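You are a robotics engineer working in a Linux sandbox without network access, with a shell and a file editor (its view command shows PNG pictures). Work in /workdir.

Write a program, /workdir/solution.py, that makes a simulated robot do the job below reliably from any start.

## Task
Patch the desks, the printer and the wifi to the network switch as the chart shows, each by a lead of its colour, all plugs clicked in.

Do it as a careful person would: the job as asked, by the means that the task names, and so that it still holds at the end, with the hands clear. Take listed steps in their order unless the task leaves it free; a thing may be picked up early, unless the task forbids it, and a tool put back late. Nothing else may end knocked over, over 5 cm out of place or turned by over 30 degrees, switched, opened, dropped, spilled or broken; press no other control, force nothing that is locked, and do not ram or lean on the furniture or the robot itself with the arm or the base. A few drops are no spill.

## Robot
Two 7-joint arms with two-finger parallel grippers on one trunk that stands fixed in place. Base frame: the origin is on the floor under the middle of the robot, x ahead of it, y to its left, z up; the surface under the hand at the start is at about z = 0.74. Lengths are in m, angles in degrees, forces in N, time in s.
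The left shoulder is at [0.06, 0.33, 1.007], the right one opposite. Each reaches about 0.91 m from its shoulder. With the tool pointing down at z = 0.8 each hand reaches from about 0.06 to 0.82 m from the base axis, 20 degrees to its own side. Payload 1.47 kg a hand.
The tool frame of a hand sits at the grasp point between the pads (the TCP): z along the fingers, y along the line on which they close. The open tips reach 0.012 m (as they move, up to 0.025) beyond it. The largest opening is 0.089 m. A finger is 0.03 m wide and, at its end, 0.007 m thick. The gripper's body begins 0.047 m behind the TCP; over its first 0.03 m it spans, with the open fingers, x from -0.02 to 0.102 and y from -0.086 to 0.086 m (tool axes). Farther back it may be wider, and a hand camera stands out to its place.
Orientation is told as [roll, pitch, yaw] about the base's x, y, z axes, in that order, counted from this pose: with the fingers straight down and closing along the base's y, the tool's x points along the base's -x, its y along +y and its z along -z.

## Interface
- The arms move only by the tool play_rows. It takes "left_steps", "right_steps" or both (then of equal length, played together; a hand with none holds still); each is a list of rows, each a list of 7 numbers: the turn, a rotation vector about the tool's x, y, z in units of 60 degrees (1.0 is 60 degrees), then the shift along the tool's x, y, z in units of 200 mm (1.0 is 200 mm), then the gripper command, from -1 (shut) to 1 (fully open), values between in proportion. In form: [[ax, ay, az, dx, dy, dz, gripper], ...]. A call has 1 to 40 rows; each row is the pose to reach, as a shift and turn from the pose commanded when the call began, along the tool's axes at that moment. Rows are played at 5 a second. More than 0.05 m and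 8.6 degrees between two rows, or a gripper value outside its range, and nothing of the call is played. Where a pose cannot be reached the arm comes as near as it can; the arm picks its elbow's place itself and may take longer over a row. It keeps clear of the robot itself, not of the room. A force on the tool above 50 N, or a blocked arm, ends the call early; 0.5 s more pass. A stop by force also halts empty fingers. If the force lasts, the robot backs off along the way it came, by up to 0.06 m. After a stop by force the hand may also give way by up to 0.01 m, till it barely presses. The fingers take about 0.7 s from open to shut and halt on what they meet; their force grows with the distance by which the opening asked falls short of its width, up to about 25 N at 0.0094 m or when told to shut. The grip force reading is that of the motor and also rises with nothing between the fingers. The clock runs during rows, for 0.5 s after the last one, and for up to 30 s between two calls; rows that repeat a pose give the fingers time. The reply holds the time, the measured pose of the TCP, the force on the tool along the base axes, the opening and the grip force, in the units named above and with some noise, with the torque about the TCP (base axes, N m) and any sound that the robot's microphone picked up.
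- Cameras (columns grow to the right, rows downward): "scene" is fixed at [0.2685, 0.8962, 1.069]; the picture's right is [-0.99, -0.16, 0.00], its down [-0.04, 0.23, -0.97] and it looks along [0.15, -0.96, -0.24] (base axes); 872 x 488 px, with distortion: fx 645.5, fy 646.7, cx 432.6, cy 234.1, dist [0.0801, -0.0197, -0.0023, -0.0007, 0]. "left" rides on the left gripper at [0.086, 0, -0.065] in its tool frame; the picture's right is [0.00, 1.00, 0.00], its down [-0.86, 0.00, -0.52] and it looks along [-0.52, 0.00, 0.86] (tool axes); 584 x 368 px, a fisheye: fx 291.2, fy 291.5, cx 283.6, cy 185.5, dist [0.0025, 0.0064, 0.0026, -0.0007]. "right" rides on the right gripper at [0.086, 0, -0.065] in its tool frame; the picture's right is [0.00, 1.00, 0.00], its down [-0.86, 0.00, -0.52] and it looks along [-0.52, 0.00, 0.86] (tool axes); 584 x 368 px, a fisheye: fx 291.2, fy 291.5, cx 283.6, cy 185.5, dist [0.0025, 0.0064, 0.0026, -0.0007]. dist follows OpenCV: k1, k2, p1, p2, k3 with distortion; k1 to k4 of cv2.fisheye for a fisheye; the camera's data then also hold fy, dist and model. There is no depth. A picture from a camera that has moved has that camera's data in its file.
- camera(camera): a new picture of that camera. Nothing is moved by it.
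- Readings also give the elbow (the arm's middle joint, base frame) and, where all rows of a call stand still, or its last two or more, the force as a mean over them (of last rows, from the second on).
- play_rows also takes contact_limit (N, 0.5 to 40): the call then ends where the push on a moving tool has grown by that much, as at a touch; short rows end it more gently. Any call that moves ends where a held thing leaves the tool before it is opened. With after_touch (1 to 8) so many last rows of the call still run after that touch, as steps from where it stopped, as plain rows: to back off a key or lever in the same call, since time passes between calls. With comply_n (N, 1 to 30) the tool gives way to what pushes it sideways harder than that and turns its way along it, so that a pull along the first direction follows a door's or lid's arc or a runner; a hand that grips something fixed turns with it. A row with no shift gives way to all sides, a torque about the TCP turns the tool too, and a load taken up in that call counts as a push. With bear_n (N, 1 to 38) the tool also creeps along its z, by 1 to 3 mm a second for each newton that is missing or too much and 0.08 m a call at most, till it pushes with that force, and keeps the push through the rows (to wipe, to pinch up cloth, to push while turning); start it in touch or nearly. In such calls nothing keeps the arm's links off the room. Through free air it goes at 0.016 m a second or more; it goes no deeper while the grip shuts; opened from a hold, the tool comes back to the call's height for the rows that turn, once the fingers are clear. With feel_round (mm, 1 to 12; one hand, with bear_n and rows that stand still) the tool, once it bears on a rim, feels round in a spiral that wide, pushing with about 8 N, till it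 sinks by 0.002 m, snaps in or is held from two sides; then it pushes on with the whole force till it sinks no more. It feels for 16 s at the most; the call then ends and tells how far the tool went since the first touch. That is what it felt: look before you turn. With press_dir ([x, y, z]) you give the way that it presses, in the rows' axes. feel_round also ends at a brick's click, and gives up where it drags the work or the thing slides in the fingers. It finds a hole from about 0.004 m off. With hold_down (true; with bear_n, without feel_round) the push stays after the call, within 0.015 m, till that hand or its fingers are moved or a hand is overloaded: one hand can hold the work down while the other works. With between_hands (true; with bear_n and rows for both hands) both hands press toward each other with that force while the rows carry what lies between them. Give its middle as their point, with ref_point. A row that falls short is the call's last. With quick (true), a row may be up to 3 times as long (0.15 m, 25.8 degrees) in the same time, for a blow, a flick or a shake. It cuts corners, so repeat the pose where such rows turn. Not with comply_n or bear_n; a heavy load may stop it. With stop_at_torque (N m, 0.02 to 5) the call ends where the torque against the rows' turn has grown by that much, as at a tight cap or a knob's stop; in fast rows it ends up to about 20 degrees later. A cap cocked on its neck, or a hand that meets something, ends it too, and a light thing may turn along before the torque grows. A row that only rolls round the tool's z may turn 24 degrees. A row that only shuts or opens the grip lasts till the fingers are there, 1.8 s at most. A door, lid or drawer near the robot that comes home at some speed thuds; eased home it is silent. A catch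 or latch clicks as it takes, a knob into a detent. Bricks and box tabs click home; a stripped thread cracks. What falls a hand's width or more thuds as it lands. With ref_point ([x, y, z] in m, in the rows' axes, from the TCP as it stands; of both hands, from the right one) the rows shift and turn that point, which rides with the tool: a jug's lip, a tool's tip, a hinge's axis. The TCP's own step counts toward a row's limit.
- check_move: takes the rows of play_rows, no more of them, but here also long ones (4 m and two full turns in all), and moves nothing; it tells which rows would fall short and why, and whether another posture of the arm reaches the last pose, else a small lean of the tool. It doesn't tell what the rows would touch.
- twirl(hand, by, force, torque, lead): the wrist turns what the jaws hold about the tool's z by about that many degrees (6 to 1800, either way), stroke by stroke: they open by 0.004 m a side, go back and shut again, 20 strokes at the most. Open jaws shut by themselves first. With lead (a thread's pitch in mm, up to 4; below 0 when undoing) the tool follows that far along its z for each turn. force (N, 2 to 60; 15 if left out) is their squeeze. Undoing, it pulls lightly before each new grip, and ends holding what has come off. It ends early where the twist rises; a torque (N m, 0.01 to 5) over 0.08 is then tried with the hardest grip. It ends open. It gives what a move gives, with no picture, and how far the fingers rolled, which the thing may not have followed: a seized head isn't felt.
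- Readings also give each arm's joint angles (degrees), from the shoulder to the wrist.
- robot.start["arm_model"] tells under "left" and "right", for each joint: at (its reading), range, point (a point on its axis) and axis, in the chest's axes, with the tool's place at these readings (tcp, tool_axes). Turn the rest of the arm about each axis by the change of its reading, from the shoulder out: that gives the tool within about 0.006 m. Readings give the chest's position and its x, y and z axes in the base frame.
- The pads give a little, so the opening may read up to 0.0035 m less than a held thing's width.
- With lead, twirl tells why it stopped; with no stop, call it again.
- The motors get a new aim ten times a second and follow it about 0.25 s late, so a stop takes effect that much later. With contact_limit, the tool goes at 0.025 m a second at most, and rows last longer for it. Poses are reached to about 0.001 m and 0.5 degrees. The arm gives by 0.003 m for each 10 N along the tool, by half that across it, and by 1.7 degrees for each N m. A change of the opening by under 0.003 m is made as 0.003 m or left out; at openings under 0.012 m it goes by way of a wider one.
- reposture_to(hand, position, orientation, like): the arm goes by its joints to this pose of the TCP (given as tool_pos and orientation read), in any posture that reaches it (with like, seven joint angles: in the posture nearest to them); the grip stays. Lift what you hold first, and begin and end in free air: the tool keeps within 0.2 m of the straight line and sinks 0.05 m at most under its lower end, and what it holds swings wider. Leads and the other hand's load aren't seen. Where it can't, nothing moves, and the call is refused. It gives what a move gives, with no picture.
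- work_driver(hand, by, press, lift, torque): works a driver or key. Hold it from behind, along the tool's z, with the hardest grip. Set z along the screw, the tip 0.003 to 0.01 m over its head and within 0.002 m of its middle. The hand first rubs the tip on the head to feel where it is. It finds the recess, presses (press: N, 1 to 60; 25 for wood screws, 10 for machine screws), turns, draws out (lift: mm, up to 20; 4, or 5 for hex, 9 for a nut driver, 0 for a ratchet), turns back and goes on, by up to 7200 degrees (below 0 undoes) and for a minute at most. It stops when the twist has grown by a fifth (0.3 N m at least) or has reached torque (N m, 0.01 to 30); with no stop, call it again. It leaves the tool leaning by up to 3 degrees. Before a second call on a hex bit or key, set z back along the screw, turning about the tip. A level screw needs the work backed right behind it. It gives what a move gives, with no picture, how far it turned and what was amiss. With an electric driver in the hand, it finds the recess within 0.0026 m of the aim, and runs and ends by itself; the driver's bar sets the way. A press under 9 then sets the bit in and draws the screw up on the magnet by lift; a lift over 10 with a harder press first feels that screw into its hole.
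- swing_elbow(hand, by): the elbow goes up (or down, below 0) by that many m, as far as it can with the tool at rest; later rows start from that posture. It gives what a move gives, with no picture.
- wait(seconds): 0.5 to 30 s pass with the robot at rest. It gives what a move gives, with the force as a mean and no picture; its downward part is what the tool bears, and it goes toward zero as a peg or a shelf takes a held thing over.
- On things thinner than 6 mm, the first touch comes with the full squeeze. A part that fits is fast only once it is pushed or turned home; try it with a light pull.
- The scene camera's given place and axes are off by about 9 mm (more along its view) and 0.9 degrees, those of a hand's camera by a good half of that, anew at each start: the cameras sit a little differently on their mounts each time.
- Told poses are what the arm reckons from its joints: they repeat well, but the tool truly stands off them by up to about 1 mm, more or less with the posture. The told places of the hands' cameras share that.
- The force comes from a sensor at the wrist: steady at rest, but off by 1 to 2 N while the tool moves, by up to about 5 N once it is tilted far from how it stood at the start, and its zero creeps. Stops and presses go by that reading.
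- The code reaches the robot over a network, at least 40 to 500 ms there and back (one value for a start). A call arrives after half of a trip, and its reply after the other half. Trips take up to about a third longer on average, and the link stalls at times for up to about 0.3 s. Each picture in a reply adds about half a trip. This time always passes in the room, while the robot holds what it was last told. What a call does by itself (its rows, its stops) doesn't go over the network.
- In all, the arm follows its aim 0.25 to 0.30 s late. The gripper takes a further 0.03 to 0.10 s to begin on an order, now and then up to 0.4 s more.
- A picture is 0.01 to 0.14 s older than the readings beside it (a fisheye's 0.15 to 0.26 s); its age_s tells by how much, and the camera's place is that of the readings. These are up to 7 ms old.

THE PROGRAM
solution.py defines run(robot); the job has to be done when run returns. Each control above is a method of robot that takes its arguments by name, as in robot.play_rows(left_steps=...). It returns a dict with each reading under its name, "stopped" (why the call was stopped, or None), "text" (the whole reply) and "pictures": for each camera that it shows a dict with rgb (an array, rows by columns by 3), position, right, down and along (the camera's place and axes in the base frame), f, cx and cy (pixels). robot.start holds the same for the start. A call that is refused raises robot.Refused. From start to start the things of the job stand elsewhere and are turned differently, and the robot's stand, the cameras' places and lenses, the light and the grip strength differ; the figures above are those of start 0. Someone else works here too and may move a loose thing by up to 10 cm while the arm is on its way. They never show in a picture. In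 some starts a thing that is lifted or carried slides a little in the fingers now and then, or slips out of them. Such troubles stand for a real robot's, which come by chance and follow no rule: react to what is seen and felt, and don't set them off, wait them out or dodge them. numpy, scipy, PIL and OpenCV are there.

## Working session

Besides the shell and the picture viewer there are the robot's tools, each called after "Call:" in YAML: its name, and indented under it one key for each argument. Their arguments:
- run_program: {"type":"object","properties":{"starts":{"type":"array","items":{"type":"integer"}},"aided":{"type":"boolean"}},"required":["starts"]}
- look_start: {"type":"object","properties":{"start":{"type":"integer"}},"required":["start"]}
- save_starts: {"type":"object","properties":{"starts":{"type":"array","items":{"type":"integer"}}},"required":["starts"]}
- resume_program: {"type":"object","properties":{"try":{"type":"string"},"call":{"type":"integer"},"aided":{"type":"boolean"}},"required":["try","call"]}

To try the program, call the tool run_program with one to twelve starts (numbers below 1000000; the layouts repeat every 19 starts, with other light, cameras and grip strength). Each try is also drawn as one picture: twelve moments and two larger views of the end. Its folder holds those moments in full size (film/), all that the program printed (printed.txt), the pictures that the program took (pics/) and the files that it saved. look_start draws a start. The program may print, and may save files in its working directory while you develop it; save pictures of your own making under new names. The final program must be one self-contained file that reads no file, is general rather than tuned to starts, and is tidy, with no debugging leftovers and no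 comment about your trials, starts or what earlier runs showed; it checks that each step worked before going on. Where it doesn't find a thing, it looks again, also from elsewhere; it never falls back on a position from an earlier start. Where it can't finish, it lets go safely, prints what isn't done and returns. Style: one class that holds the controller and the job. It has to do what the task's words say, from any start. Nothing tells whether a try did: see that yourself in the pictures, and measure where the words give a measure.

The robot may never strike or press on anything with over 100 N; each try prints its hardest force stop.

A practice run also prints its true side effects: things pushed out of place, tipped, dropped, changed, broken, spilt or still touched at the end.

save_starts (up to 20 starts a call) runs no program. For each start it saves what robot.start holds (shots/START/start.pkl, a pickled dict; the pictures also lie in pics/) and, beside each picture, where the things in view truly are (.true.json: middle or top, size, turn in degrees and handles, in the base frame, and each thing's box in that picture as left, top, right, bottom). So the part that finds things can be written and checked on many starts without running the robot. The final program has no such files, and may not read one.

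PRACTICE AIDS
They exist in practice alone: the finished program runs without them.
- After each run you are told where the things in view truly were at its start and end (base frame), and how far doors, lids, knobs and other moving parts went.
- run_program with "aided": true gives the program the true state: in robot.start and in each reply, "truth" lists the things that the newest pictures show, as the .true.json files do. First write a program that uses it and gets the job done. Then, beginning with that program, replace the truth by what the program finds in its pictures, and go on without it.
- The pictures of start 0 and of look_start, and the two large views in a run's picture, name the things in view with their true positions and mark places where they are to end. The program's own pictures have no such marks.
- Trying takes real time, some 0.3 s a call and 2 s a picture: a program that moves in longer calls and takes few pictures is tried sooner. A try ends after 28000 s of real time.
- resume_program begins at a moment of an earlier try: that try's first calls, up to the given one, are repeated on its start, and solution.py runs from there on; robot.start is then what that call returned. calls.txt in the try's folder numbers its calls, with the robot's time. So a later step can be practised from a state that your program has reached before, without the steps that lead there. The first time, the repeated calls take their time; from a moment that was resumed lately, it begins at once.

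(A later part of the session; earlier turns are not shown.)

```bash
cd /workdir && sed -n 1,340p src/e_job.py
```

```text
# ---------------------------------------------------------------- the controller and the job

class Patcher:
    """Moves the two arms and patches the leads.

    A tool pose is x, y, z, roll, pitch and yaw; its yaw counts on past half a turn.
    """

    def __init__(self, robot):
        self.robot, self.reply, self.sounds = robot, robot.start, ""
        self.pose = {hand: np.zeros(6) for hand in HANDS}
        self.pose = {hand: self.measured(hand) for hand in HANDS}
        self.opening = dict.fromkeys(HANDS, LOOK_OPENING)
        self.mounts = {hand: np.zeros(6) for hand in HANDS}
        self.boxes, self.middle, self.labels, self.jobs = {}, None, {}, []
        self.tried = []         # places of earlier grasps that did not patch a lead
        self.in_hand = None     # where the lead that is being worked on was last laid

    # ------------------------------------------------------------ moving

    def measured(self, hand):
        pose = np.array([*self.reply[f"{hand}_tool_pos"], *self.reply[f"{hand}_orientation"]], float)
        pose[5] = self.pose[hand][5] + wrap(pose[5] - self.pose[hand][5])
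        return pose

    def force(self, hand):
        return np.array(self.reply[f"{hand}_ft_force"], float)

    def width(self, hand):
        return self.reply[f"{hand}_opening"]

    def row(self, hand, pose):
        axes = tool_axes(*self.pose[hand][3:])
        turn = Rotation.from_matrix(axes.T @ tool_axes(*pose[3:])).as_rotvec(degrees=True)
        shift = axes.T @ (pose[:3] - self.pose[hand][:3])
        return [*map(float, turn / 60), *map(float, shift / 0.2), 2 * self.opening[hand] / FULL_OPENING - 1]

    def move(self, routes, step=0.045, hold=1, pressing=False, **limits):
        """Take the hands through their poses in straight lines; false if they were stopped.

        Unless a hand is pressing, and so stands off its aim, its pose is then read anew.
        """
        stops = np.array([[self.pose[hand], *route, *route[-1:] * (max(map(len, routes.values())) - len(route))]
                          for hand, route in routes.items()]).swapaxes(0, 1)
        path = []
        for start, end in itertools.pairwise(stops):
            count = np.linalg.norm((end - start).reshape(-1, 2, 3), axis=-1) / [step, 8]
            path += list(np.linspace(start, end, int(np.ceil(max(count.max(), 1))) + 1)[1:])
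        path = np.array(path + path[-1:] * hold)
        self.sounds = ""
        for first in range(0, len(path), 20):
            parts = dict(zip(routes, path[first:first + 20].swapaxes(0, 1)))
            self.reply = self.robot.play_rows(
                **{f"{hand}_steps": [self.row(hand, pose) for pose in part] for hand, part in parts.items()}, **limits)
            self.sounds += " ".join(line for line in self.reply["text"].splitlines() if "heard" in line)
            for hand, part in parts.items():
                self.pose[hand] = part[-1]
            if self.reply["stopped"]:
                break
        if self.reply["stopped"] or not pressing:
            self.pose.update({hand: self.measured(hand) for hand in routes})
        return not self.reply["stopped"]

    def go(self, hand, *route, **options):
        return self.move({hand: route}, **options)

    def grip(self, hand, opening):
        self.opening[hand] = opening
        self.go(hand, self.pose[hand], hold=0, pressing=True)

    def holding(self, hand):
        return self.opening[hand] == 0 and self.width(hand) > 0.002

    def carry(self, routes):
        """Move gently among the leads; if something catches, go a little back and give false."""
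        for poses in zip(*routes.values()):
            starts = dict(self.pose)
            if not self.move({hand: [pose] for hand, pose in zip(routes, poses)}, step=0.02, hold=0, contact_limit=4):
                backs = {hand: starts[hand] - self.pose[hand] for hand in routes}
                self.move({hand: [self.pose[hand] + back * 0.02 / max(np.linalg.norm(back[:3]), 0.02)]
                           for hand, back in backs.items()}, step=0.01, hold=0)
                return False
        return True

    def rise(self, hand):
        """Take the empty hand up out of the leads, trying to each side if a cord clings to it."""
        for aside in (0, 90, -90, 180):
            if self.carry({hand: [at_height(self.pose[hand], max(self.pose[hand][2], CARRY_Z))]}):
                return
            pose = self.pose[hand] + [*(0.02 * direction(aside)), 0, 0, 0]
            if self.gripper_clear(pose):
                self.carry({hand: [pose]})

    def lower(self, hand, pose):
        """Go gently down to a pose, or till something is touched and then a little back."""
        if not self.go(hand, pose, step=0.004, hold=0, contact_limit=3):
            self.go(hand, self.pose[hand] + [0, 0, 0.0008, 0, 0, 0], hold=0)

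    def parking(self, hand):
        return np.array([0.36, SIDE[hand] * 0.42, 1.06, 0, 0, SIDE[hand] * 60])

    def park(self):
        """Take both hands aside and raise the elbows, which creep outward as the arms work."""
        self.move({hand: [at_height(self.pose[hand], max(self.pose[hand][2], TRAVEL_Z + 0.1)), self.parking(hand)]
                   for hand in HANDS})
        for hand in HANDS:
            if np.abs(np.array(self.reply[f"{hand}_joint angles"])[[2, 4]]).max() > 15:
                pose = [*map(float, self.parking(hand))]
                with contextlib.suppress(self.robot.Refused):
                    self.reply = self.robot.reposture_to(hand=hand, position=pose[:3], orientation=pose[3:], like=ELBOW_UP)
                self.pose[hand] = self.measured(hand)

    def gripper_clear(self, pose):
        """Whether the gripper keeps off the boxes and the file rack at a pose."""
        points = pose[:3] + gripper_points() @ tool_axes(*pose[3:]).T
        in_rack = np.all((points - self.middle > RACK[0]) & (points - self.middle < RACK[1]), axis=1)
        return not (in_rack.any() or any(inside_box(box, points, 0.003).any() for box in self.boxes.values()))

    def can_stand(self, hand, pose):
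        """Whether a hand can go to a pose, beside the other one if that is holding a plug."""
        return (reaches(hand, pose) and self.gripper_clear(pose)
                and (not self.holding(OTHER[hand]) or hands_apart(hand, pose, self.pose[OTHER[hand]])))

    # ------------------------------------------------------------ looking

    def look(self, hand):
        view = make_view(self.robot.camera(camera=hand)["pictures"][hand], self.mounts[hand])
        view.hand, view.opening = hand, self.width(hand)
        return view

    def look_at_leads(self, hand):
        return add_layers(self.look(hand), self.boxes, self.middle, self.measured(hand))

    def camera_pose(self, centre, pitch, yaw=0.0):
        """The tool pose that puts the hand's camera at a place."""
        return np.array([*(centre - tool_axes(0, pitch, yaw) @ CAMERA_IN_TOOL), 0, pitch, yaw])

    def find_boxes(self):
        """Find the panel and the switch, calibrate the cameras on them and note their labels."""
        for back, aside in ((0, 0), (0.06, 0.08), (0.06, -0.08), (0.12, 0)):
            self.move({hand: [[0.42 - back, 0.04 + aside + SIDE[hand] * 0.16, 0.96, 0, -30, 0]] for hand in HANDS}, hold=2)
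            views = [self.look(hand) for hand in HANDS]
            matches, boxes = zip(*[find_box(view, BOX_OF[view.hand]) for view in views])
            if matches[0] < 0.7 or matches[1] < 0.4 or boxes[0][1] - boxes[1][1] < 0.9 * BOX_SIZE[1]:
                continue
            boxes = dict(zip(HANDS, boxes))
            for distance, pitch, yaw in ((0.20, -30, 0), (0.19, -25, 22), (0.19, -25, -15), (0.19, -5, 0)):
                sight = tool_axes(0, pitch - 20, yaw)[:, 2]
                self.move({hand: [self.camera_pose(boxes[hand][:3] - distance * sight, pitch, yaw)] for hand in HANDS}, hold=2)
                views += [self.look(hand) for hand in HANDS]
                if len(views) == 4:
                    boxes = {view.hand: find_box(view, BOX_OF[view.hand])[1] for view in views[2:]}
            boxes, mounts, agreed = calibrate(views, {BOX_OF[hand]: boxes[hand] for hand in HANDS}, self.mounts)
            if min(agreed.values()) >= 2 * PORTS:
                self.boxes, self.mounts = boxes, mounts
                self.middle = (boxes["panel"][:3] + boxes["switch"][:3]) / 2 - PORT_HEIGHT * UP
                for hand, kind in BOX_OF.items():
                    close = [remount(view, mounts[hand]) for view in views[2:] if view.hand == hand]
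                    self.labels[kind] = port_labels(close, boxes[kind], kind)
                return True
        return False

    def find_jobs(self):
        """Read the chart behind the boxes until two pictures agree."""
        readings = []
        for hand, aside, height, pitch in (("left", 0, 0.35, -54), ("left", 0.03, 0.34, -58), ("left", -0.03, 0.37, -50),
                                           ("right", 0, 0.35, -54), ("right", -0.03, 0.34, -58), ("right", 0.03, 0.37, -50)):
            self.move({other: [self.parking(other)] for other in HANDS if other != hand})
            self.go(hand, [*(self.middle + [-0.10, aside, height]), 0, pitch, 0], hold=2)
            jobs = read_chart(self.look(hand), self.middle, self.labels)
            if jobs and jobs in readings:
                self.jobs = jobs
                break
            readings.append(jobs)
        return bool(self.jobs)

    def map_from(self, views):
        arcs = [self.arc(job) for job in self.jobs if len(job.seated) == 2]
        return map_bench(views, self.middle, arcs)

    def survey(self, attempt):
        """Map the leads from ten places over the bench, which shift from one attempt to the next."""
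        shift = 0.02 * min(attempt, 1) * direction(135 * attempt) - [0.01, 0.01, 0] * np.sign([attempt] * 3)
        self.opening = dict.fromkeys(HANDS, LOOK_OPENING)
        self.park()
        views = []
        for x, y, pitch in ((-0.07, 0.35, 13), (-0.20, 0.25, -6), (-0.13, 0.13, 20), (-0.34, 0.13, 6), (-0.29, 0.31, 10)):
            poses = {}
            for hand in HANDS:
                centre = self.middle + (shift + [x, y, 0.29]) * [1, SIDE[hand], 1]
                centre[0] = min(centre[0], REACH - 0.08)
                bearing = SIDE[hand] * heading_of(centre[:2] + [0.08, 0] - SHOULDER * [1, SIDE[hand]])
                poses[hand] = [self.camera_pose(centre, pitch, SIDE[hand] * max(bearing + 5, 0))]
            self.move(poses, hold=2)
            views += [self.look_at_leads(hand) for hand in HANDS]
        return self.map_from(views)

    def look_round(self, hand, pose):
        """Map the surroundings of a grasp with one hand's camera."""
        poses = [self.camera_pose(np.array([*(pose[:2] + 0.085 * direction(pose[5] + side)[:2]), TABLE_Z + 0.23]), 0, pose[5])
                 - [*(0.04 * direction(pose[5])), 0, 0, 0] for side in (0, 60, 120, 180, -120, -60)]
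        poses = [at_height(pose, TRAVEL_Z), *filter(functools.partial(self.can_stand, hand), poses)]
        views = []
        for k in np.unique(np.linspace(0, len(poses) - 1, 4).round().astype(int)):
            self.go(hand, poses[k], hold=2)
            views.append(self.look_at_leads(hand))
        return self.map_from(views)

    def port(self, job, kind):
        return port_place(self.boxes[kind], job.ports[kind])

    def arc(self, job):
        return arc_outline([self.port(job, kind) for kind in self.boxes])

    def seated_pose(self, job, kind):
        heading = self.boxes[kind][3]
        return np.array([*(self.port(job, kind) - (NOSE_TIP - SEATED_DEPTH) * direction(heading)), 0, 0, heading])

    def seated_poses(self, colour):
        return [self.seated_pose(job, kind) for job in self.jobs if job.colour == colour for kind in job.seated]

    def check_seated(self, bench):
        """Reopen the ports that are seen to have lost their plugs."""
        for job in self.jobs:
            for kind in list(job.seated):
                body = self.seated_pose(job, kind)[:3] + lattice([-0.008, -0.004, 0.0], [-0.003, 0.003], [0.0])
                sights = [colours_at(view, body) for view in bench.views if len(steep_part(view, body))]
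                shown = [colours.sum(-1).mean() for colours, seen in sights if seen.all()]
                if len(shown) >= 2 and np.median(shown) < 0.25:
                    job.seated.remove(kind)

    def find_leads(self, bench):
        """The leads that are still to be patched; one that is seated at one end has its job."""
        leads = []
        for colour in range(len(COLOURS)):
            jobs = [job for job in self.jobs if job.colour == colour]
            count = sum(2 - len(job.seated) for job in jobs)
            if not count:
                continue
            plugs = find_plugs(bench, colour, count, self.seated_poses(colour))
            anchors = [SimpleNamespace(colour=colour, pose=self.seated_pose(job, *job.seated), job=job)
                       for job in jobs if len(job.seated) == 1]
            for plug, other in pair_plugs(bench, anchors + plugs, len(plugs) == count):
                lead = make_lead(plug, other)
                lead.job = getattr(plug, "job", None)
                if lead.job:
                    lead.plugs = {hand: other for hand in HANDS if BOX_OF[hand] not in lead.job.seated}
                if not hasattr(other, "job"):
                    leads.append(lead)
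        return leads

    # ------------------------------------------------------------ planning

    def ill_luck(self, pose):
        return 0.6 * sum(np.linalg.norm(pose[:2] - place) < 0.012 for place in self.tried)

    def stances(self, hand, place, heading):
        """The half turns and poses with which a hand can close on a thing lying along a heading."""
        for flip in (0, SIDE[hand] * 180):
            pose = np.array([*place, 0, 0, wrap(heading) + flip])
            if self.can_stand(hand, pose):
                yield flip, pose

    def plan_grasp(self, bench, hand, plug):
        """A hand's best grasp on a plug, or none if the fingers have no room."""
        grasps = []
        for (back, back_cost), (depth, depth_cost) in itertools.product(
                ((0.0085, 0), (0.0045, 0.15), (0.0125, 0.1)), ((0.004, 0), (0.0015, 0.3))):
            place = plug.pose[:3] - back * direction(plug.pose[5]) + (TIP_LENGTH - depth) * UP
            for (flip, pose), (opening, opening_cost) in itertools.product(
                    self.stances(hand, place, plug.pose[5]), ((0.028, 0), (0.023, 0.1), (0.019, 0.3))):
                risk = clutter(bench, pose, opening, BODY[1]) / 150 + self.ill_luck(pose)
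                if risk < 1:
                    grasps.append(SimpleNamespace(
                        hand=hand, plug=plug, flip=flip, pose=pose, opening=opening, back=back, depth=depth,
                        cost=risk + back_cost + depth_cost + opening_cost + 0.4 * bool(flip)))
        return min(grasps, key=lambda grasp: grasp.cost, default=None)

    def plan_swing(self, first, second, bend):
        """The route that takes the first plug up and aside, its hand leaning out of the second one's way."""
        hand, side = first.hand, SIDE[first.hand]
        route = [at_height(first.pose, SWING_Z) + [*(0.012 * direction(heading_of(bend - first.pose[:2]))), 0, 0, 0]]
        coming = 0.8 * at_height(second.pose, TRAVEL_Z) + 0.2 * self.parking(second.hand)
        for angle in range(0, 91, 5):
            route.append(turned(route[0], bend, side * angle) - [0, 0, 0, 0, 0, 0.5 * side * angle])
            end = leaning(route[-1], first, LEAN)
            if not (self.can_stand(hand, route[-1]) and self.can_stand(hand, end)):
                return None
            if (np.linalg.norm(end[:2] - second.pose[:2]) > SPREAD
                    and all(hands_apart(second.hand, pose, end, 0.035) for pose in (second.pose, coming))):
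                return [route[0], route[len(route) // 2], end]
        return None

    def plan_pickup(self, bench, lead):
        """A grasp on each loose plug, and the first plug's swing."""
        if lead.job:
            grasp = self.plan_grasp(bench, *next(iter(lead.plugs.items())))
            return grasp and SimpleNamespace(grasps=[grasp], swing=[], cost=grasp.cost)
        if min(plan_at(bench, bench.off_arcs, plug.pose) for plug in lead.plugs.values()) < 0.01:
            return None
        plans = []
        for hand, plug in lead.plugs.items():
            other = lead.plugs[OTHER[hand]]
            first = self.plan_grasp(bench, hand, plug)
            second = first and self.plan_grasp(without(bench, [plug]), OTHER[hand], other)
            swing = second and self.plan_swing(first, second, lead.bend)
            if swing:
                cost = (first.cost + second.cost + 2 * np.linalg.norm((swing[-1] - swing[0])[:2])
                        + underneath(bench, plug.cord[:-8], other.cord[:-8]))
                plans.append(SimpleNamespace(grasps=[first, second], swing=swing, cost=cost))
        return min(plans, key=lambda plan: plan.cost, default=None)

    def cord_holds(self, bench, cord, indices):
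        """The grasps on a cord at these of its points, away from the patched leads."""
        heights = cord_heights(bench, cord)
        for k in indices:
            if np.isnan(heights[k]) or plan_at(bench, bench.off_arcs, cord[k]) < 0.025:
                continue
            heading = heading_of(cord[k - 2] - cord[k + 2])
            bend = abs(wrap(heading_of(cord[k - 3] - cord[k]) - heading_of(cord[k] - cord[k + 3])))
            for hand, aside in itertools.product(HANDS, (0, 0.0025, -0.0025)):
                place = [*cord[k], max(heights[k] - 0.005, TABLE_Z - 0.001) + TIP_LENGTH] + aside * direction(heading + 90)
                for flip, pose in self.stances(hand, place, heading):
                    cost = (clutter(bench, pose, 0.014, 0.008) / 150 + self.ill_luck(pose) + bend / 60 + 40 * abs(aside)
                            + 0.3 * bool(flip) - 0.5 * SIDE[hand] * pose[1])
                    yield SimpleNamespace(hand=hand, pose=pose, opening=0.014, index=k, cost=cost)

    def can_follow(self, hand, route):
        return all(self.can_stand(hand, pose) for pose in [*route, at_height(route[-1], TABLE_Z + TIP_LENGTH)])

    def plan_shift(self, bench, lead):
        """How to move one of a lead's plugs, by its cord, a little away from the other."""
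        plans = []
        for taker, plug in lead.plugs.items():
            room = room_plan(without(bench, [plug]))
            for hold, angle in itertools.product(self.cord_holds(bench, plug.cord, range(3, 14, 2)), range(6, 31, 4)):
                lifted = at_height(hold.pose, hold.pose[2] + 0.025)
                route = [lifted, turned(lifted, lead.bend, SIDE[taker] * angle)]
```

```bash
cd /workdir && sed -n 341,665p src/e_job.py
```

```text
                end = turned(plug.pose, lead.bend, SIDE[taker] * angle)
                gap = np.linalg.norm(end[:2] - lead.plugs[OTHER[taker]].pose[:2])
                cost = hold.cost + 0.04 * hold.index + 3 * cramp(bench, room, end[[0, 1, 5]]) + 10 * abs(gap - 0.07)
                plans.append(SimpleNamespace(hold=hold, route=route, cost=cost))
        return next((plan for plan in sorted(plans, key=lambda plan: plan.cost) if self.can_follow(plan.hold.hand, plan.route)), None)

    def stages(self):
        """Where two plugs can lie side by side, by x, y and heading, for both hands to take them; and how ill that suits."""
        stages, costs = [], []
        for x, y, heading in lattice(np.arange(-0.27, -0.07, 0.015), np.arange(-0.33, 0.33, 0.02), np.arange(-60, 61, 15)):
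            middle = np.array([*(self.middle[:2] + [x, y]), TABLE_Z + TIP_LENGTH])
            bend = middle - 0.215 * direction(heading)
            if bend[0] < self.middle[0] - 0.365 or abs(bend[1] - self.middle[1]) > 0.38:
                continue
            flips = [min((abs(flip) for flip, _ in self.stances(hand, middle + [0.015, -SIDE[hand] * 0.015, 0], heading - SIDE[hand] * 10)),
                         default=np.inf) for hand in HANDS]
            if max(flips) < np.inf:
                stages.append([*middle[:2], heading])
                costs.append(sum(flips) / 450 + (heading / 60) ** 2 / 2 + 15 * max(self.middle[0] - 0.335 - bend[0], 0))
        return np.array(stages), np.array(costs)

    def plan_draw(self, bench, lead):
        """How to draw a lead by its bend to a stage: round its plugs, straight on with them trailing, and round again."""
        rest = without(bench, lead.plugs.values())
        room, floor = room_plan(rest), room_plan(rest, 0.012)
        start = np.mean([plug.pose[:2] for plug in lead.plugs.values()], axis=0)
        stages, costs = self.stages
        across = np.radians(stages[:, 2] + 90)
        beside = 0.02 * np.column_stack([np.cos(across), np.sin(across), 0 * across])
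        ways = stages[:, :2] - start
        lengths, trailing = np.linalg.norm(ways, axis=1), np.degrees(np.arctan2(-ways[:, 1], -ways[:, 0]))
        paths = start + np.linspace(0.1, 1, 12)[:, None] * ways[:, None]
        turns = wrap(trailing - heading_of(start - lead.bend))
        costs = (costs + 3 * (cramp(bench, room, stages + beside) + cramp(bench, room, stages - beside))
                 + lengths * (2 + 12 * np.mean(plan_at(bench, floor, paths) < 0.022, axis=1))
                 + (np.abs(turns) + np.abs(wrap(stages[:, 2] - trailing))) / 150 + 30 * np.maximum(0.05 - lengths, 0)
                 + 100 * np.maximum(0.045 - plan_at(bench, bench.off_arcs, stages), 0))
        holds = list(self.cord_holds(bench, lead.cord, range(15, len(lead.cord) - 15, 2)))
        for hold in holds:
            hold.cost += 0.06 * abs(hold.index - len(lead.cord) / 2)
        holds.sort(key=lambda hold: -hold.cost)
        holds = {(hold.hand, hold.pose[5] // 60, 2 * hold.index // len(lead.cord)): hold for hold in holds}.values()
        for hold, k in sorted(itertools.product(holds, np.argsort(costs)[:60]), key=lambda pair: pair[0].cost + costs[pair[1]]):
            lifted = at_height(hold.pose, TABLE_Z + 0.06)
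            route = [turned(lifted, start, part * turns[k]) for part in (0, 0.33, 0.67, 1)]
            drawn = route[-1] + [*ways[k], 0, 0, 0, 0]
            route += [turned(drawn, stages[k], part * wrap(stages[k, 2] - trailing[k])) for part in (0, 0.33, 0.67, 1)]
            if self.can_follow(hold.hand, route):
                return SimpleNamespace(hold=hold, route=route, cost=hold.cost + costs[k])
        return None

    def plan_move(self, bench, lead):
        """A lead that cannot be picked up has its plugs parted if they touch; else it is drawn into the clear."""
        places = np.array([plug.pose[:2] for plug in lead.plugs.values()])
        touching = np.linalg.norm(places[0] - places[1]) < 0.028 and plan_at(bench, bench.off_arcs, places).min() > 0.01
        return (touching and self.plan_shift(bench, lead)) or self.plan_draw(bench, lead)

    def job_for(self, lead):
        """A lead's own job, or else the widest open one of its colour, whose cord will cover least."""
        jobs = [job for job in self.jobs if job.colour == lead.colour and not job.seated]
        return lead.job or max(jobs, key=lambda job: np.ptp(self.arc(job)[:, 1]), default=None)

    def rank(self, bench, leads):
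        """Order the leads: first the one in hand, then those that patched cords will cover, the top ones first."""
        off_zone = distances(bench, zone_plan(bench, [self.arc(job) for job in self.jobs]))
        for lead in leads:
            lead.pickup = self.plan_pickup(bench, lead)
            places = np.array([plug.pose[:2] for plug in lead.plugs.values()])
            exposed = plan_at(bench, off_zone, places).min() < 0.02
            in_hand = self.in_hand is not None and np.linalg.norm(lead.cord - self.in_hand, axis=1).min() < 0.025
            lead.cost = ((lead.pickup.cost if lead.pickup else 1) - 10 * bool(lead.job) - 4 * in_hand
                         - exposed * (3 + 5 * (np.ptp(self.arc(self.job_for(lead))[:, 1]) - 0.25))
                         + 1.5 * sum(max(underneath(bench, lead.cord, other.cord), 0) for other in leads if other is not lead)
                         + 0.7 * sum(np.linalg.norm(lead.cord - place, axis=1).min() < 0.012 for place in self.tried))
        return sorted(leads, key=lambda lead: lead.cost)

    # ------------------------------------------------------------ handling

    def approach(self, hand, pose, opening):
        """Bring a hand over a pose while the other one, if empty, keeps aside."""
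        self.opening[hand] = opening
        above = at_height(pose, max(pose[2] + 0.07, TABLE_Z + 0.105))
        routes = {other: [self.parking(other)] for other in HANDS if not self.holding(other)}
        routes[hand] = [at_height(pose, TRAVEL_Z), above]
        self.move(routes, hold=2)
        miss = self.pose[hand] - above
        return np.linalg.norm(miss[:3]) < 0.006 and np.linalg.norm(miss[3:]) < 3

    def take(self, hand, pose):
        """Come down round a thing and shut the fingers; give the width held, or zero if stopped too high."""
        self.lower(hand, pose)
        if self.pose[hand][2] > pose[2] + 0.0055:
            return 0.0
        self.grip(hand, 0.0)
        return self.width(hand)

    def let_go(self, hand, opening):
        self.grip(hand, opening)
        self.rise(hand)

    def put_down(self, hand):
        """Lower what a hand holds where it is, and let go."""
        if self.holding(hand):
            self.lower(hand, at_height(self.pose[hand], TABLE_Z + TIP_LENGTH + 0.002))
        self.in_hand = self.pose[hand][:2]
        self.let_go(hand, self.width(hand) + 0.01)

    def pick(self, bench, grasp):
        """Check from above that a plug is still there, and grip it; note its place in the hand."""
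        hand, plug = grasp.hand, grasp.plug
        if not self.approach(hand, grasp.pose, grasp.opening):
            return False
        view = self.look_at_leads(hand)
        found = fit_plug([view, *bench.views], plug.colour, plug.pose, 0.6, 5).pose
        if plug_scores([view], plug.colour, found[None])[0] < 0.3:
            return False
        if found[2] < TABLE_Z + 0.0075:
            found[2], found[4] = TABLE_Z + BODY[2] / 2, 0.0
        turn = wrap(found[5] - plug.pose[5])
        pose = np.array([*(found[:3] - grasp.back * direction(found[5]) + (TIP_LENGTH - grasp.depth) * UP), 0, 0, grasp.pose[5] + turn])
        self.go(hand, at_height(pose, self.pose[hand][2] - 0.015), hold=0)
        if not 0.011 < self.take(hand, pose) < 0.0165:
            self.let_go(hand, grasp.opening)
            return False
        offset = self.measured(hand)[:3] - found[:3]
        grasp.ahead, grasp.below, grasp.pitch = -offset @ direction(found[5]), offset[2], found[4]
        if self.width(hand) < 0.0134:       # the plug lies on its side: tip it over
            lifted = at_height(self.pose[hand], CARRY_Z)
            self.carry({hand: [lifted, lifted + [0, 0, 0, -50 * SIDE[hand], 0, 0]]})
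            self.put_down(hand)
        return self.holding(hand)

    def find_partner(self, grasp, others):
        """Map the second plug of a lead anew, as the first one may have dragged it along."""
        colour, place = grasp.plug.colour, grasp.plug.pose[:2]
        bench = self.look_round(grasp.hand, grasp.pose)
        plugs = [plug for plug in find_plugs(bench, colour, 3, self.seated_poses(colour))
                 if np.linalg.norm(plug.pose[:2] - place) < 0.09
                 and all(np.linalg.norm(plug.pose[:2] - other[:2]) > 0.008 for other in others)]
        return bench, min(plugs, key=lambda plug: np.linalg.norm(plug.pose[:2] - place), default=None)

    def pick_up(self, bench, plan, others):
        """Take each loose plug of a lead in its hand; give the grasps, or none after laying it back."""
        first, second = plan.grasps[0], plan.grasps[-1]
        if not self.pick(bench, first):
            return []
        if first is second:
            return [first]
        further = leaning(plan.swing[-1] + 0.4 * (plan.swing[-1] - plan.swing[-2]), first, 2 * LEAN)
        for route in (plan.swing, [further] if self.can_stand(first.hand, further) else []):
            if not (route and self.carry({first.hand: route}) and self.holding(first.hand)):
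                break
            near, plug = self.find_partner(second, others)
            grasp = plug and self.plan_grasp(near, second.hand, plug)
            if grasp and self.pick(near, grasp) and self.holding(first.hand):
                return [first, grasp]
            if self.holding(second.hand):
                self.put_down(second.hand)
            self.go(second.hand, at_height(self.pose[second.hand], TRAVEL_Z))
        self.go(second.hand, self.parking(second.hand))
        if self.holding(first.hand):
            spots = np.linspace(plan.swing[1], leaning(plan.swing[2], first, 0), 6)
            room = room_plan(without(bench, [first.plug]))
            self.carry({first.hand: [spots[cramp(bench, room, spots[:, [0, 1, 5]] - [0, 0, first.flip]).argmin()]]})
        self.put_down(first.hand)
        return []

    def mouth_pose(self, grasp, job):
        """The tool pose that holds the plug level, with its nose at a port's mouth."""
        kind = BOX_OF[grasp.hand]
        heading, pitch = self.boxes[kind][3], np.radians(grasp.pitch)
        back = grasp.ahead * np.cos(pitch) + grasp.below * np.sin(pitch)
        up = grasp.below * np.cos(pitch) - grasp.ahead * np.sin(pitch)
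        place = self.port(job, kind) - (NOSE_TIP + back) * direction(heading) + up * UP
        return np.array([*place, 0, grasp.pitch if grasp.flip else -grasp.pitch, heading + grasp.flip])

    def push_home(self, hand, mouth, forward):
        """Feel for the port's mouth and push the held plug in until it clicks."""
        for left, up in ((0, 0.0005), (0, 0.0035), (0, 0.0065), (0, -0.0025), (0.0025, 0.002), (-0.0025, 0.002), (0, -0.0055)):
            aim = mouth + [0, left, up, 0, 0, 0]
            self.go(hand, aim - 0.005 * forward, step=0.005)
            rest, give = self.force(hand), np.zeros(6)
            for depth in np.arange(0.008, 0.04, 0.003):
                moved = self.go(hand, aim + depth * forward + give, step=0.004, hold=0, pressing=True)
                if "snap" in self.sounds:
                    return True
                load = self.force(hand) - rest
                push, reached = -load @ forward[:3], (self.measured(hand) - aim) @ forward
                if not moved or push > 38 or reached > SEATED_DEPTH + 0.005 or (push > 11 and reached < 0.0055):
                    break
                give[1:3] += 0.7 * load[1:] * [0.00015, 0.0003]
            self.go(hand, aim - 0.005 * forward, step=0.004, hold=0)
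            if self.width(hand) < 0.011 or reached > SEATED_DEPTH + 0.005:
                break
        return False

    def present(self, grasps, job):
        """Lift the held lead over the others and bring its plugs before their ports."""
        mouths = {grasp.hand: self.mouth_pose(grasp, job) for grasp in grasps}
        height = HANGING_Z if len(grasps) == 2 else CARRY_Z + 0.02
        if not self.carry({hand: [at_height(self.pose[hand], CARRY_Z + 0.02)] for hand in mouths}):
            return False
        if len(grasps) == 2 and not (self.carry({hand: [at_height(self.pose[hand], height)] for hand in mouths}) and self.move(
                {hand: [at_height(mouth - [0.16, 0, 0, 0, 0, 0], height)] for hand, mouth in mouths.items()}, step=0.025)):
            return False
        return self.carry({hand: [at_height(mouth - [0.024, 0, 0, 0, 0, 0], CARRY_Z)] for hand, mouth in mouths.items()})

    def insert(self, grasp, job):
        """Seat a plug that is held before its port, and let go of it."""
        hand, mouth = grasp.hand, self.mouth_pose(grasp, job)
        forward = np.append(direction(self.boxes[BOX_OF[hand]][3]), np.zeros(3))
        ready = mouth - 0.009 * forward
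        if not self.carry({hand: [at_height(ready, ready[2] + 0.02)]}):
            return False
        self.lower(hand, ready)
        if self.pose[hand][2] > ready[2] + 0.004 or not self.push_home(hand, mouth, forward):
            self.carry({hand: [at_height(ready - 0.005 * forward, CARRY_Z)]})
            return False
        job.seated.add(BOX_OF[hand])
        self.go(hand, self.measured(hand), hold=0, pressing=True)
        self.let_go(hand, 0.021)
        return True

    def lay_aside(self, grasps, job):
        """Lay what the hands still hold of a lead on the front of the table."""
        routes = {}
        for grasp in grasps:
            hand, side = grasp.hand, SIDE[grasp.hand]
            if self.holding(hand):
                y = self.middle[1] if job.seated else self.middle[1] / 2 + side * 0.14
                routes[hand] = [np.array([self.middle[0] - 0.265, y, CARRY_Z, 0, 0, side * 60 + grasp.flip])]
            else:
                self.let_go(hand, 0.021)
                self.go(hand, at_height(self.pose[hand], HANGING_Z), self.parking(hand))
        if len(routes) == 1 and not job.seated:     # the loose end is lifted out and comes down first
            (hand, (end,)), = routes.items()
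            routes[hand] = [at_height(self.pose[hand], HANGING_Z + 0.1),
                            at_height(end, TABLE_Z + CORD_LENGTH) - [0, SIDE[hand] * 0.28, 0, 0, 0, 0], end]
        if routes and not self.carry(routes):
            self.carry({hand: route[-1:] for hand, route in routes.items()})
        for hand in routes:
            self.put_down(hand)

    def patch_lead(self, bench, lead, leads):
        """Take a lead up by its plugs and seat them."""
        job = self.job_for(lead)
        others = [plug.pose for other in leads if other is not lead for plug in other.plugs.values()]
        grasps = self.pick_up(bench, lead.pickup, others)
        if grasps and self.present(grasps, job):
            for grasp in grasps:
                if not (all(self.holding(g.hand) or BOX_OF[g.hand] in job.seated for g in grasps) and self.insert(grasp, job)):
                    break
        if len(job.seated) == 2:
            self.in_hand = None
        else:
            self.tried.append(lead.pickup.grasps[0].pose[:2])
            self.lay_aside(grasps, job)

    def drag(self, plan):
        """Take a lead by its cord along a route, and lay it down."""
        hand, pose = plan.hold.hand, plan.hold.pose
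        self.tried.append(pose[:2])
        if self.approach(hand, pose, plan.hold.opening):
            if 0.002 < self.take(hand, pose) < 0.007:
                self.carry({hand: plan.route})
                self.put_down(hand)
            else:
                self.let_go(hand, plan.hold.opening)

    def unplug(self, job):
        """Take out the one seated plug of a lead whose other plug cannot be got at."""
        hand = next(hand for hand in HANDS if BOX_OF[hand] in job.seated)
        pose = self.seated_pose(job, BOX_OF[hand]) + [-0.0085, 0, TIP_LENGTH - 0.004, 0, 0, 0]
        if self.approach(hand, pose, 0.021) and self.take(hand, pose) > 0.011:
            self.go(hand, pose - [0.035, 0, 0, 0, 0, 0], step=0.004)
            if self.holding(hand):
                job.seated.clear()
        self.lay_aside([SimpleNamespace(hand=hand, flip=0)], job)

    # ------------------------------------------------------------ the job

    def advance(self, bench):
        """Patch a lead, or bring one to where that can be done; false if there is no way."""
        leads = [lead for lead in self.find_leads(bench) if self.job_for(lead)]
        options = []
        for lead in self.rank(bench, leads):
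            if options and lead.cost > min(options)[0]:
                break
            if lead.pickup:
                options.append((lead.cost, len(options), functools.partial(self.patch_lead, bench, lead, leads)))
            elif lead.job:
                options.append((lead.cost, len(options), functools.partial(self.unplug, lead.job)))
            elif plan := self.plan_move(bench, lead):
                options.append((lead.cost + max(plan.cost, 0), len(options), functools.partial(self.drag, plan)))
        if options:
            min(options)[2]()
        return bool(options)

    def patch(self):
        """Work through the chart, surveying the bench before each move and after the last."""
        fruitless = 0
        for _ in range(8 * len(self.jobs)):
            bench = self.survey(fruitless)
            self.check_seated(bench)
            if all(len(job.seated) == 2 for job in self.jobs) or fruitless > 5:
                break
            fruitless = 0 if self.advance(bench) else fruitless + 1

    def run(self):
        if not self.find_boxes():
            print("Not done: the panel and the switch were not found.")
        elif not self.find_jobs():
            print("Not done: the chart could not be read.")
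        else:
            self.patch()
        self.park()
        for job in self.jobs:
            if len(job.seated) < 2:
                print(f"Not done: the {COLOURS[job.colour]} lead from panel port {job.ports['panel'] + 1} "
                      f"to switch port {job.ports['switch'] + 1}.")


def run(robot):
    Patcher(robot).run()
```

```bash
cd /workdir && cat src/z_dev.py && cat ih4.py && cat ih3.py && cat sm.py && cat st.sh && nproc && free -g
```

```text
# ================= development hooks (not in the final file)
import sys, os, time, pickle, traceback
np.set_printoptions(precision=4, suppress=True, linewidth=200)
PAL = np.array([[255,120,40],[40,200,40],[0,220,255],[40,40,255]], np.float32)
def draw(bench, plugs=(), marks=(), k=2, title=''):
    im = cv2.resize(np.clip(bench.plans @ PAL, 0, 255).astype(np.uint8), None, fx=k, fy=k, interpolation=cv2.INTER_LINEAR)
    px = lambda p: np.int32(((np.asarray(p)[..., :2] - bench.low[:2]) / bench.cell[:2] + 0.5)[..., ::-1] * k * 8)
    for p in plugs:
        if hasattr(p, 'cord'):
            for q in px(p.cord): cv2.circle(im, tuple(int(v) for v in q), 6, (255,255,255), -1, cv2.LINE_AA, 3)
        c = np.array([[-1,-1,0],[1,-1,0],[1.9,0,0],[1,1,0],[-1,1,0]]) * BODY / 2
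        cv2.polylines(im, [px(p.pose[:3] + c @ plug_axes(p.pose * [1,1,1,0,1,1]).T)], True, (255,255,255), 1, cv2.LINE_AA, 3)
    for m in marks: cv2.polylines(im, [px(np.array([q[:2] for q in m]))], False, (255,0,255), 1, cv2.LINE_AA, 3)
    im = im[::-1, ::-1].copy()
    for p in plugs:
        if hasattr(p, 'score'):
            u = px(p.pose[:3]) // 8; cv2.putText(im, f'{p.score*100:.0f}', (int(im.shape[1]-u[0]-8), int(im.shape[0]-u[1]-26)), 0, 0.4, (200,200,200), 1)
    cv2.putText(im, title, (4, 16), 0, 0.55, (255,255,255), 1)
    return im
def short(v):
    if isinstance(v, SimpleNamespace):
        if hasattr(v, 'grid'): return 'B'
        return '{' + ' '.join(f'{k}={short(x)}' for k, x in vars(v).items() if k not in ('cord', 'job', 'plug', 'plugs', 'pickup')) + '}'
    if isinstance(v, np.ndarray): return '[' + ' '.join(f'{x:.4f}' if i < 3 else f'{x:.1f}' for i, x in enumerate(v.ravel())) + ']'
    if isinstance(v, (tuple, list)): return '(' + ', '.join(map(short, v)) + ')'
    if isinstance(v, (float, np.floating)): return f'{v:.4f}'
    return str(v)
class Spy:
    def __init__(s, robot): s.r = robot; s.start = robot.start; s.n = 0; s.t0 = time.time(); s.Refused = robot.Refused; s.pic = None
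    def play_rows(s, **kw):
        s.n += 1; L = s.r.play_rows(**kw)
        ex = [l[:150] for l in L['text'].split('\n') if not l.startswith(('left_','right_','chest','clock','left joints','right joints','truth','stops so far'))]
        hs = [h for h in HANDS if h + '_steps' in kw]
        ex = [l for l in ex if not l.startswith('hardest')]
        for h in hs:
            print(f"      #{s.n} t={L['clock']} {h[0]} n={len(kw[h+'_steps'])} cl={kw.get('contact_limit')} p={L[h+'_tool_pos']} o={L[h+'_orientation']} F={L[h+'_ft_force']} w={L[h+'_opening']} J={[round(a) for a in L[h+'_joint angles']]} ez={L[h+'_elbow'][2]:.2f}", *(ex if h == hs[-1] else []))
        return L
    def reposture_to(s, **kw):
        s.n += 1
        try: L = s.r.reposture_to(**kw)
        except s.Refused as e: print('      REFUSED', kw, e); raise
        h = kw['hand']; print(f"      #{s.n} t={L['clock']} reposture {h} J={[round(a) for a in L[h+'_joint angles']]} p={L[h+'_tool_pos']}", L['stopped']); return L
    def camera(s, **kw):
        s.n += 1; L = s.r.camera(**kw); s.pic = L['pictures'][kw['camera']]; s.truth = L.get('truth'); return L
class Dev(Patcher):
    step = -1; shots = []; plugs = []; marks = []; bench = None
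    def look(s, hand):
        v = super().look(hand)
        s.shots.append(dict(n=s.robot.n, hand=hand, tool=s.measured(hand), opening=v.opening, png=cv2.imencode('.png', np.uint8(v.rgb))[1], pic={k: x for k, x in s.robot.pic.items() if k != 'rgb'}))
        return v
    def survey(s, attempt):
        s.flush(); s.step += 1; s.shots = []; s.plugs = []; s.marks = []; s.bench = None
        s.state = pickle.dumps(dict(call=s.robot.n, boxes=s.boxes, mounts=s.mounts, middle=s.middle, jobs=s.jobs, tried=s.tried, in_hand=s.in_hand, pose=s.pose, opening=s.opening))
        print(f"== step {s.step} call {s.robot.n} t={s.reply['clock']} real={time.time()-s.robot.t0:.0f} cpu={time.process_time():.0f} seated={sum(len(j.seated) for j in s.jobs)}")
        s.bench = super().survey(attempt); s.flush()
        if s.step >= int(open('/workdir/limit.txt').read()): raise KeyError('limit')
        print('  seated fill', [round(float(filled_at(s.bench, s.seated_pose(j, k)[:3] + lattice([-0.008, -0.004, 0.0], [-0.003, 0.003], [-0.002, 0.002])).mean()), 2) for j in s.jobs for k in j.seated])
        return s.bench
    def flush(s):
        if s.bench is not None:
            pickle.dump(dict(state=pickle.loads(s.state), shots=s.shots), open(f'step{s.step:02d}.pkl', 'wb'))
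            cv2.imwrite(f'map{s.step:02d}.png', draw(s.bench, s.plugs, s.marks, title=f"{os.path.basename(os.getcwd())} step {s.step}"))
    def rank(s, bench, leads):
        r = super().rank(bench, leads); s.plugs = [p for l in leads for p in l.plugs.values()]
        for l in r: print(f"  lead {COLOURS[l.colour]} cost={l.cost:.2f} pickup={l.pickup and round(l.pickup.cost, 2)} job={bool(l.job)}", *[f"{h[0]}:{short(p.pose)}/{p.score:.2f}" + (f"/d{p.doubt:.0f}" if hasattr(p, 'doubt') else '') for h, p in l.plugs.items()])
        return r
    def patch_lead(s, bench, lead, leads):
        job = s.job_for(lead); print('  PATCH', COLOURS[lead.colour], job.ports, short(lead.pickup))
        s.marks += [[lead.pickup.grasps[0].pose, *lead.pickup.swing]] + [[p.pose, s.port(job, BOX_OF[h])] for h, p in lead.plugs.items()]; s.flush()
        return super().patch_lead(bench, lead, leads)
    def drag(s, plan):
        print('  DRAG', 'draw' if len(plan.route) > 2 else 'shift', COLOURS[int(plan_at(s.bench, s.bench.plans, plan.hold.pose).argmax())], short(plan)); s.marks.append(plan.route); s.flush(); return super().drag(plan)
    def look_round(s, hand, pose):
        b = super().look_round(hand, pose); cv2.imwrite(f'mini{s.step:02d}.png', draw(b, title='mini')); return b
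    def insert(s, grasp, job):
        s.inhand(grasp, 'pre'); return super().insert(grasp, job)
    def pick(s, bench, grasp):
        r = super().pick(bench, grasp)
        if r: s.inhand(grasp, 'grip')
        return r
    def inhand(s, grasp, tag):
        s.go(grasp.hand, s.pose[grasp.hand], hold=0); v = s.look(grasp.hand); s.shots[-1].update(tag=tag, grasp={k: x for k, x in vars(grasp).items() if k != 'plug'}, colour=grasp.plug.colour, truth=s.robot.truth); s.flush()
def _log(name, args=False):
    f = getattr(Dev, name)
    def g(s, *a, **k):
        if args: print(f'  > {name}', *map(short, a), short(a[1].plug) if name == 'pick' else '')
        r = f(s, *a, **k); print(f'  < {name}', short(r)); return r
    setattr(Dev, name, g)
for _n in ('pick', 'push_home', 'take', 'put_down', 'unplug', 'lay_aside'): _log(_n, True)
for _n in ('find_boxes', 'find_jobs', 'find_partner', 'present', 'insert', 'advance'): _log(_n)
_pp = pair_plugs
def pair_plugs(bench, plugs, complete):
    j = _pp(bench, plugs, complete)
    if plugs and not complete: print('  pairs', COLOURS[plugs[0].colour], complete, len(j), [round(float(getattr(p, 'score', 9)), 2) for p in plugs])
    return j
def run(robot):
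    real = sys.stdout; sys.stdout = open('out.txt', 'w', buffering=1); p = Dev(Spy(robot))
    try:
        if os.path.exists('/workdir/resume.pkl') and robot.start['clock'] > 0:
            st = pickle.load(open('/workdir/resume.pkl', 'rb'))[int(os.getcwd().split('start')[-1])]; p.robot.n = st.pop('call'); vars(p).update(st); p.find_boxes = p.find_jobs = lambda: True
        p.run()
    except Exception: traceback.print_exc(file=sys.stdout)
    p.flush()
    m = f"END steps={p.step} seated={sum(len(j.seated) for j in p.jobs)} t={p.reply['clock']} real={time.time()-p.robot.t0:.0f} cpu={time.process_time():.0f}"
    print(m); print(m, file=real); sys.stdout = real
__name__='x'; exec(open('/workdir/ih3.py').read())
from scipy.ndimage import gaussian_filter1d
def edges(S):
    ax=tool_axes(*S.tool[3:]); s=1 if S.g['flip'] else -1; g=S.g
    us=np.arange(-0.035,0.045,0.0001)
    def strip(ys):
        pts=S.tool[:3]+np.stack(np.broadcast_arrays(s*(us[:,None]+g['ahead']),np.array(ys),g['below']-0.006),-1)@ax.T
        return lookup(S.v.rgb,project(S.v,pts)).mean(1)
    mid=strip(np.linspace(-0.004,0.004,9)); side=strip([-0.006,-0.0055,-0.005,0.005,0.0055,0.006])
    out=[]
    body=mid[np.abs(us)<0.004].mean(0); 
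    for prof,kind in ((mid,'f'),(side,'r')):
        ch=prof/prof.sum(1,keepdims=True)-1/3; b=body/body.sum()-1/3; c=ch@b/(b@b)
        G=np.linalg.norm(gaussian_filter1d(prof,5,axis=0,order=1),axis=1)
        if kind=='f':
            u0=us[(us>0)&(c<0.5)][0]; w=np.abs(us-u0)<0.0025; f=us[w][G[w].argmax()]
            w=(us>f+0.004)&(us<f+(0.016 if not g['flip'] else 0.027)); out+=[u0,f,us[w][G[w].argmax()]]
        else:
            u0=us[(us<0)&(c<0.5)]; u0=u0[-1] if len(u0) else -0.03; w=np.abs(us-u0)<0.0025; out+=[u0,us[w][G[w].argmax()]]
    return np.array(out)*1000
R={}
for S in samples(sys.argv[1:]):
    e=edges(S); t=''
    if S.q is not None:
        d=(np.array(S.q['centre'])-S.tool[:3])@tool_axes(*S.tool[3:])*1000; s=1 if S.g['flip'] else -1
        t=f"da{s*d[0]-3-S.g['ahead']*1000:.1f} db{d[2]-S.g['below']*1000:.1f} t{S.q['tilt']-90}/{S.tool[4]:.0f}"
    R.setdefault(S.name[4:-1],[]).append(f"{COLOURS[S.colour][0]} c{e[0]:.1f} f{e[1]:.1f} L{e[2]-e[1]:.1f} r{e[3]:.1f}" + (' '+t if S.tag=='pre' else ''))
for k,v in R.items(): print(k,' | '.join(v))
exec(open('/workdir/rp.py').read())
def samples(prefixes):
    for f in sorted(sum([glob.glob(f'runs/{a}*/step*.pkl') for a in prefixes],[])):
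        D=pickle.load(open(f,'rb')); st=D['state']
        for e in D['shots']:
            if not e.get('tag'): continue
            v=make_view({**e['pic'],'rgb':cv2.imdecode(e['png'],1)},st['mounts'][e['hand']]); v.hand=e['hand']; v.opening=e['opening']
            t=e['tool']; g=e['grasp']; q=None
            P=[q for q in (e['truth'] or []) if q['name'].endswith('plug') and np.linalg.norm(np.array(q['centre'])-t[:3])<0.04]
            if P: q=min(P,key=lambda q:np.linalg.norm(np.array(q['centre'])-t[:3]))
            yield SimpleNamespace(name=f"{f.split('/')[1].replace('_start','_')}:{f[-6:-4]}{e['hand'][0]}{'F' if g['flip'] else ''}{e['tag'][0]}",v=v,tool=t,g=g,q=q,colour=e['colour'],st=st,tag=e['tag'],hand=e['hand'])
if __name__=='__main__':
    ims=[]
    for S in samples(sys.argv[1:]):
        if S.tag!='pre': continue
        ax=tool_axes(*S.tool[3:]); s=1 if S.g['flip'] else -1
        xs,ys=np.meshgrid(np.arange(-0.04,0.04,0.00025),np.arange(-0.011,0.011,0.00025),indexing='ij')
        pts=S.tool[:3]+np.stack([s*(xs+S.g['ahead']),ys,0*xs+S.g['below']-0.006],-1)@ax.T
        im=lookup(S.v.rgb,project(S.v,pts))[::-1,:,::-1]; im=np.uint8(255*(im/255).clip(0,1)**0.6).copy()
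        for x in (0.0125,-0.0125,0.027): cv2.line(im,(0,int((0.04-x)/0.00025)),(8,int((0.04-x)/0.00025)),(255,0,255),1)
        cv2.putText(im,S.name[4:-1],(2,12),0,0.4,(255,0,255),1); ims.append(im)
    tile(ims,19)
import sys,re
# sm.py run[:a:b]  one line per step
for arg in sys.argv[1:]:
    r,*rg=arg.split(':'); T=open('/workdir/runs/'+r.replace('_','_start')+'/out.txt').read(); print('#####',r)
    S=T.split('== step ')[1:]
    if rg: S=S[int(rg[0] or 0):int(rg[1]) if len(rg)>1 and rg[1] else None]
    for s in S:
        k=s.split()[0]; o=[k,'s'+re.search(r'seated=(\d+)',s)[1]]
        o+=['miss:'+c[0] for c in re.findall(r'pairs (\w+) False',s)]
        for l in s.split('\n'):
            if m:=re.search(r"PATCH (\w)\w+ \{'panel': (\d)",l): o.append('PATCH'+m[1].upper()+m[2])
            if m:=re.search(r'DRAG (\w+) (\w)\w+ \{hold=\{hand=(\w)\w+ pose=\[(\S+) (\S+).*index=(\d+).*\[(\S+) (\S+) \S+ \S+ \S+ (\S+)\]\) cost=(\S{3})',l): o.append(f'{m[1]}{m[2].upper()} {m[3]}k{m[6]}({float(m[4]):.2f},{float(m[5]):.2f})>({float(m[7]):.2f},{float(m[8]):.2f},{float(m[9]):.0f})c{m[10]}')
            if m:=re.search(r'> pick B \{hand=(\w).* flip=(\S+).*colour=\d pose=\[(\S+) (\S+) (\S+) \S+ \S+ (\S+)\]',l): o.append(m[1].upper()+('F' if m[2]!='0' else '')+f'({float(m[3]):.2f},{float(m[4]):.2f},z{float(m[5])*1000-740:.0f},h{float(m[6]):.0f})')
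            if m:=re.search(r'< take (\S+)',l): o.append(f'w{float(m[1])*1000:.1f}')
            if m:=re.search(r'< (pick|push_home|insert|present|advance) False',l): o.append('NO'+m[1])
            if m:=re.search(r'< find_partner \(B, (None|.*?pose=\[(\S+) (\S+) \S+ \S+ \S+ (\S+)\])',l): o.append('NOpartner' if m[1]=='None' else f'fp({float(m[2]):.2f},{float(m[3]):.2f},h{float(m[4]):.0f})')
            if '< insert True' in l: o.append('ok')
            if m:=re.search(r'> (unplug|lay_aside|rescue)',l): o.append(m[1].upper())
            if 'left the tool' in l: o.append('SLIP')
            elif 'stopped' in l and 'as much as' not in l: o.append('STOP['+l.split('stopped')[1][:70]+']')
            elif 'stopped' in l and 'cl=3' not in l: o.append('snag')
            if m:=re.search(r'heard: (\w+)',l):
                if m[1]!='snap': o.append(m[1].upper())
            if 'out of reach' in l or 'could not' in l: o.append('SHORT')
            if 'REFUSED' in l or 'leant' in l: o.append(l[-90:])
            if 'Error' in l or l.startswith('END'): o.append(l[:80])
        print(' '.join(o))
#!/bin/bash
# st.sh run step [grep-from] [lines]
awk "/^== step $2 /,/^== step $(($2+1)) /" runs/${1/_/_start}/out.txt | grep -A${4:-400} -m1 -- "${3:-==}" | sed 's/; the commanded.*//; s/stopped in row/STOP/; s/the force on the tool changed by as much as was asked/F/; s/^ *//; s/, /,/g; s/cl=None //' | if [ -z "$J" ]; then sed 's/ J=\[[^]]*\] ez=[0-9.]*//'; else cat; fi | cut -c1-230
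2
               total        used        free      shared  buff/cache   available
Mem:               3           0           3           0           0           3
Swap:              0           0           0
```

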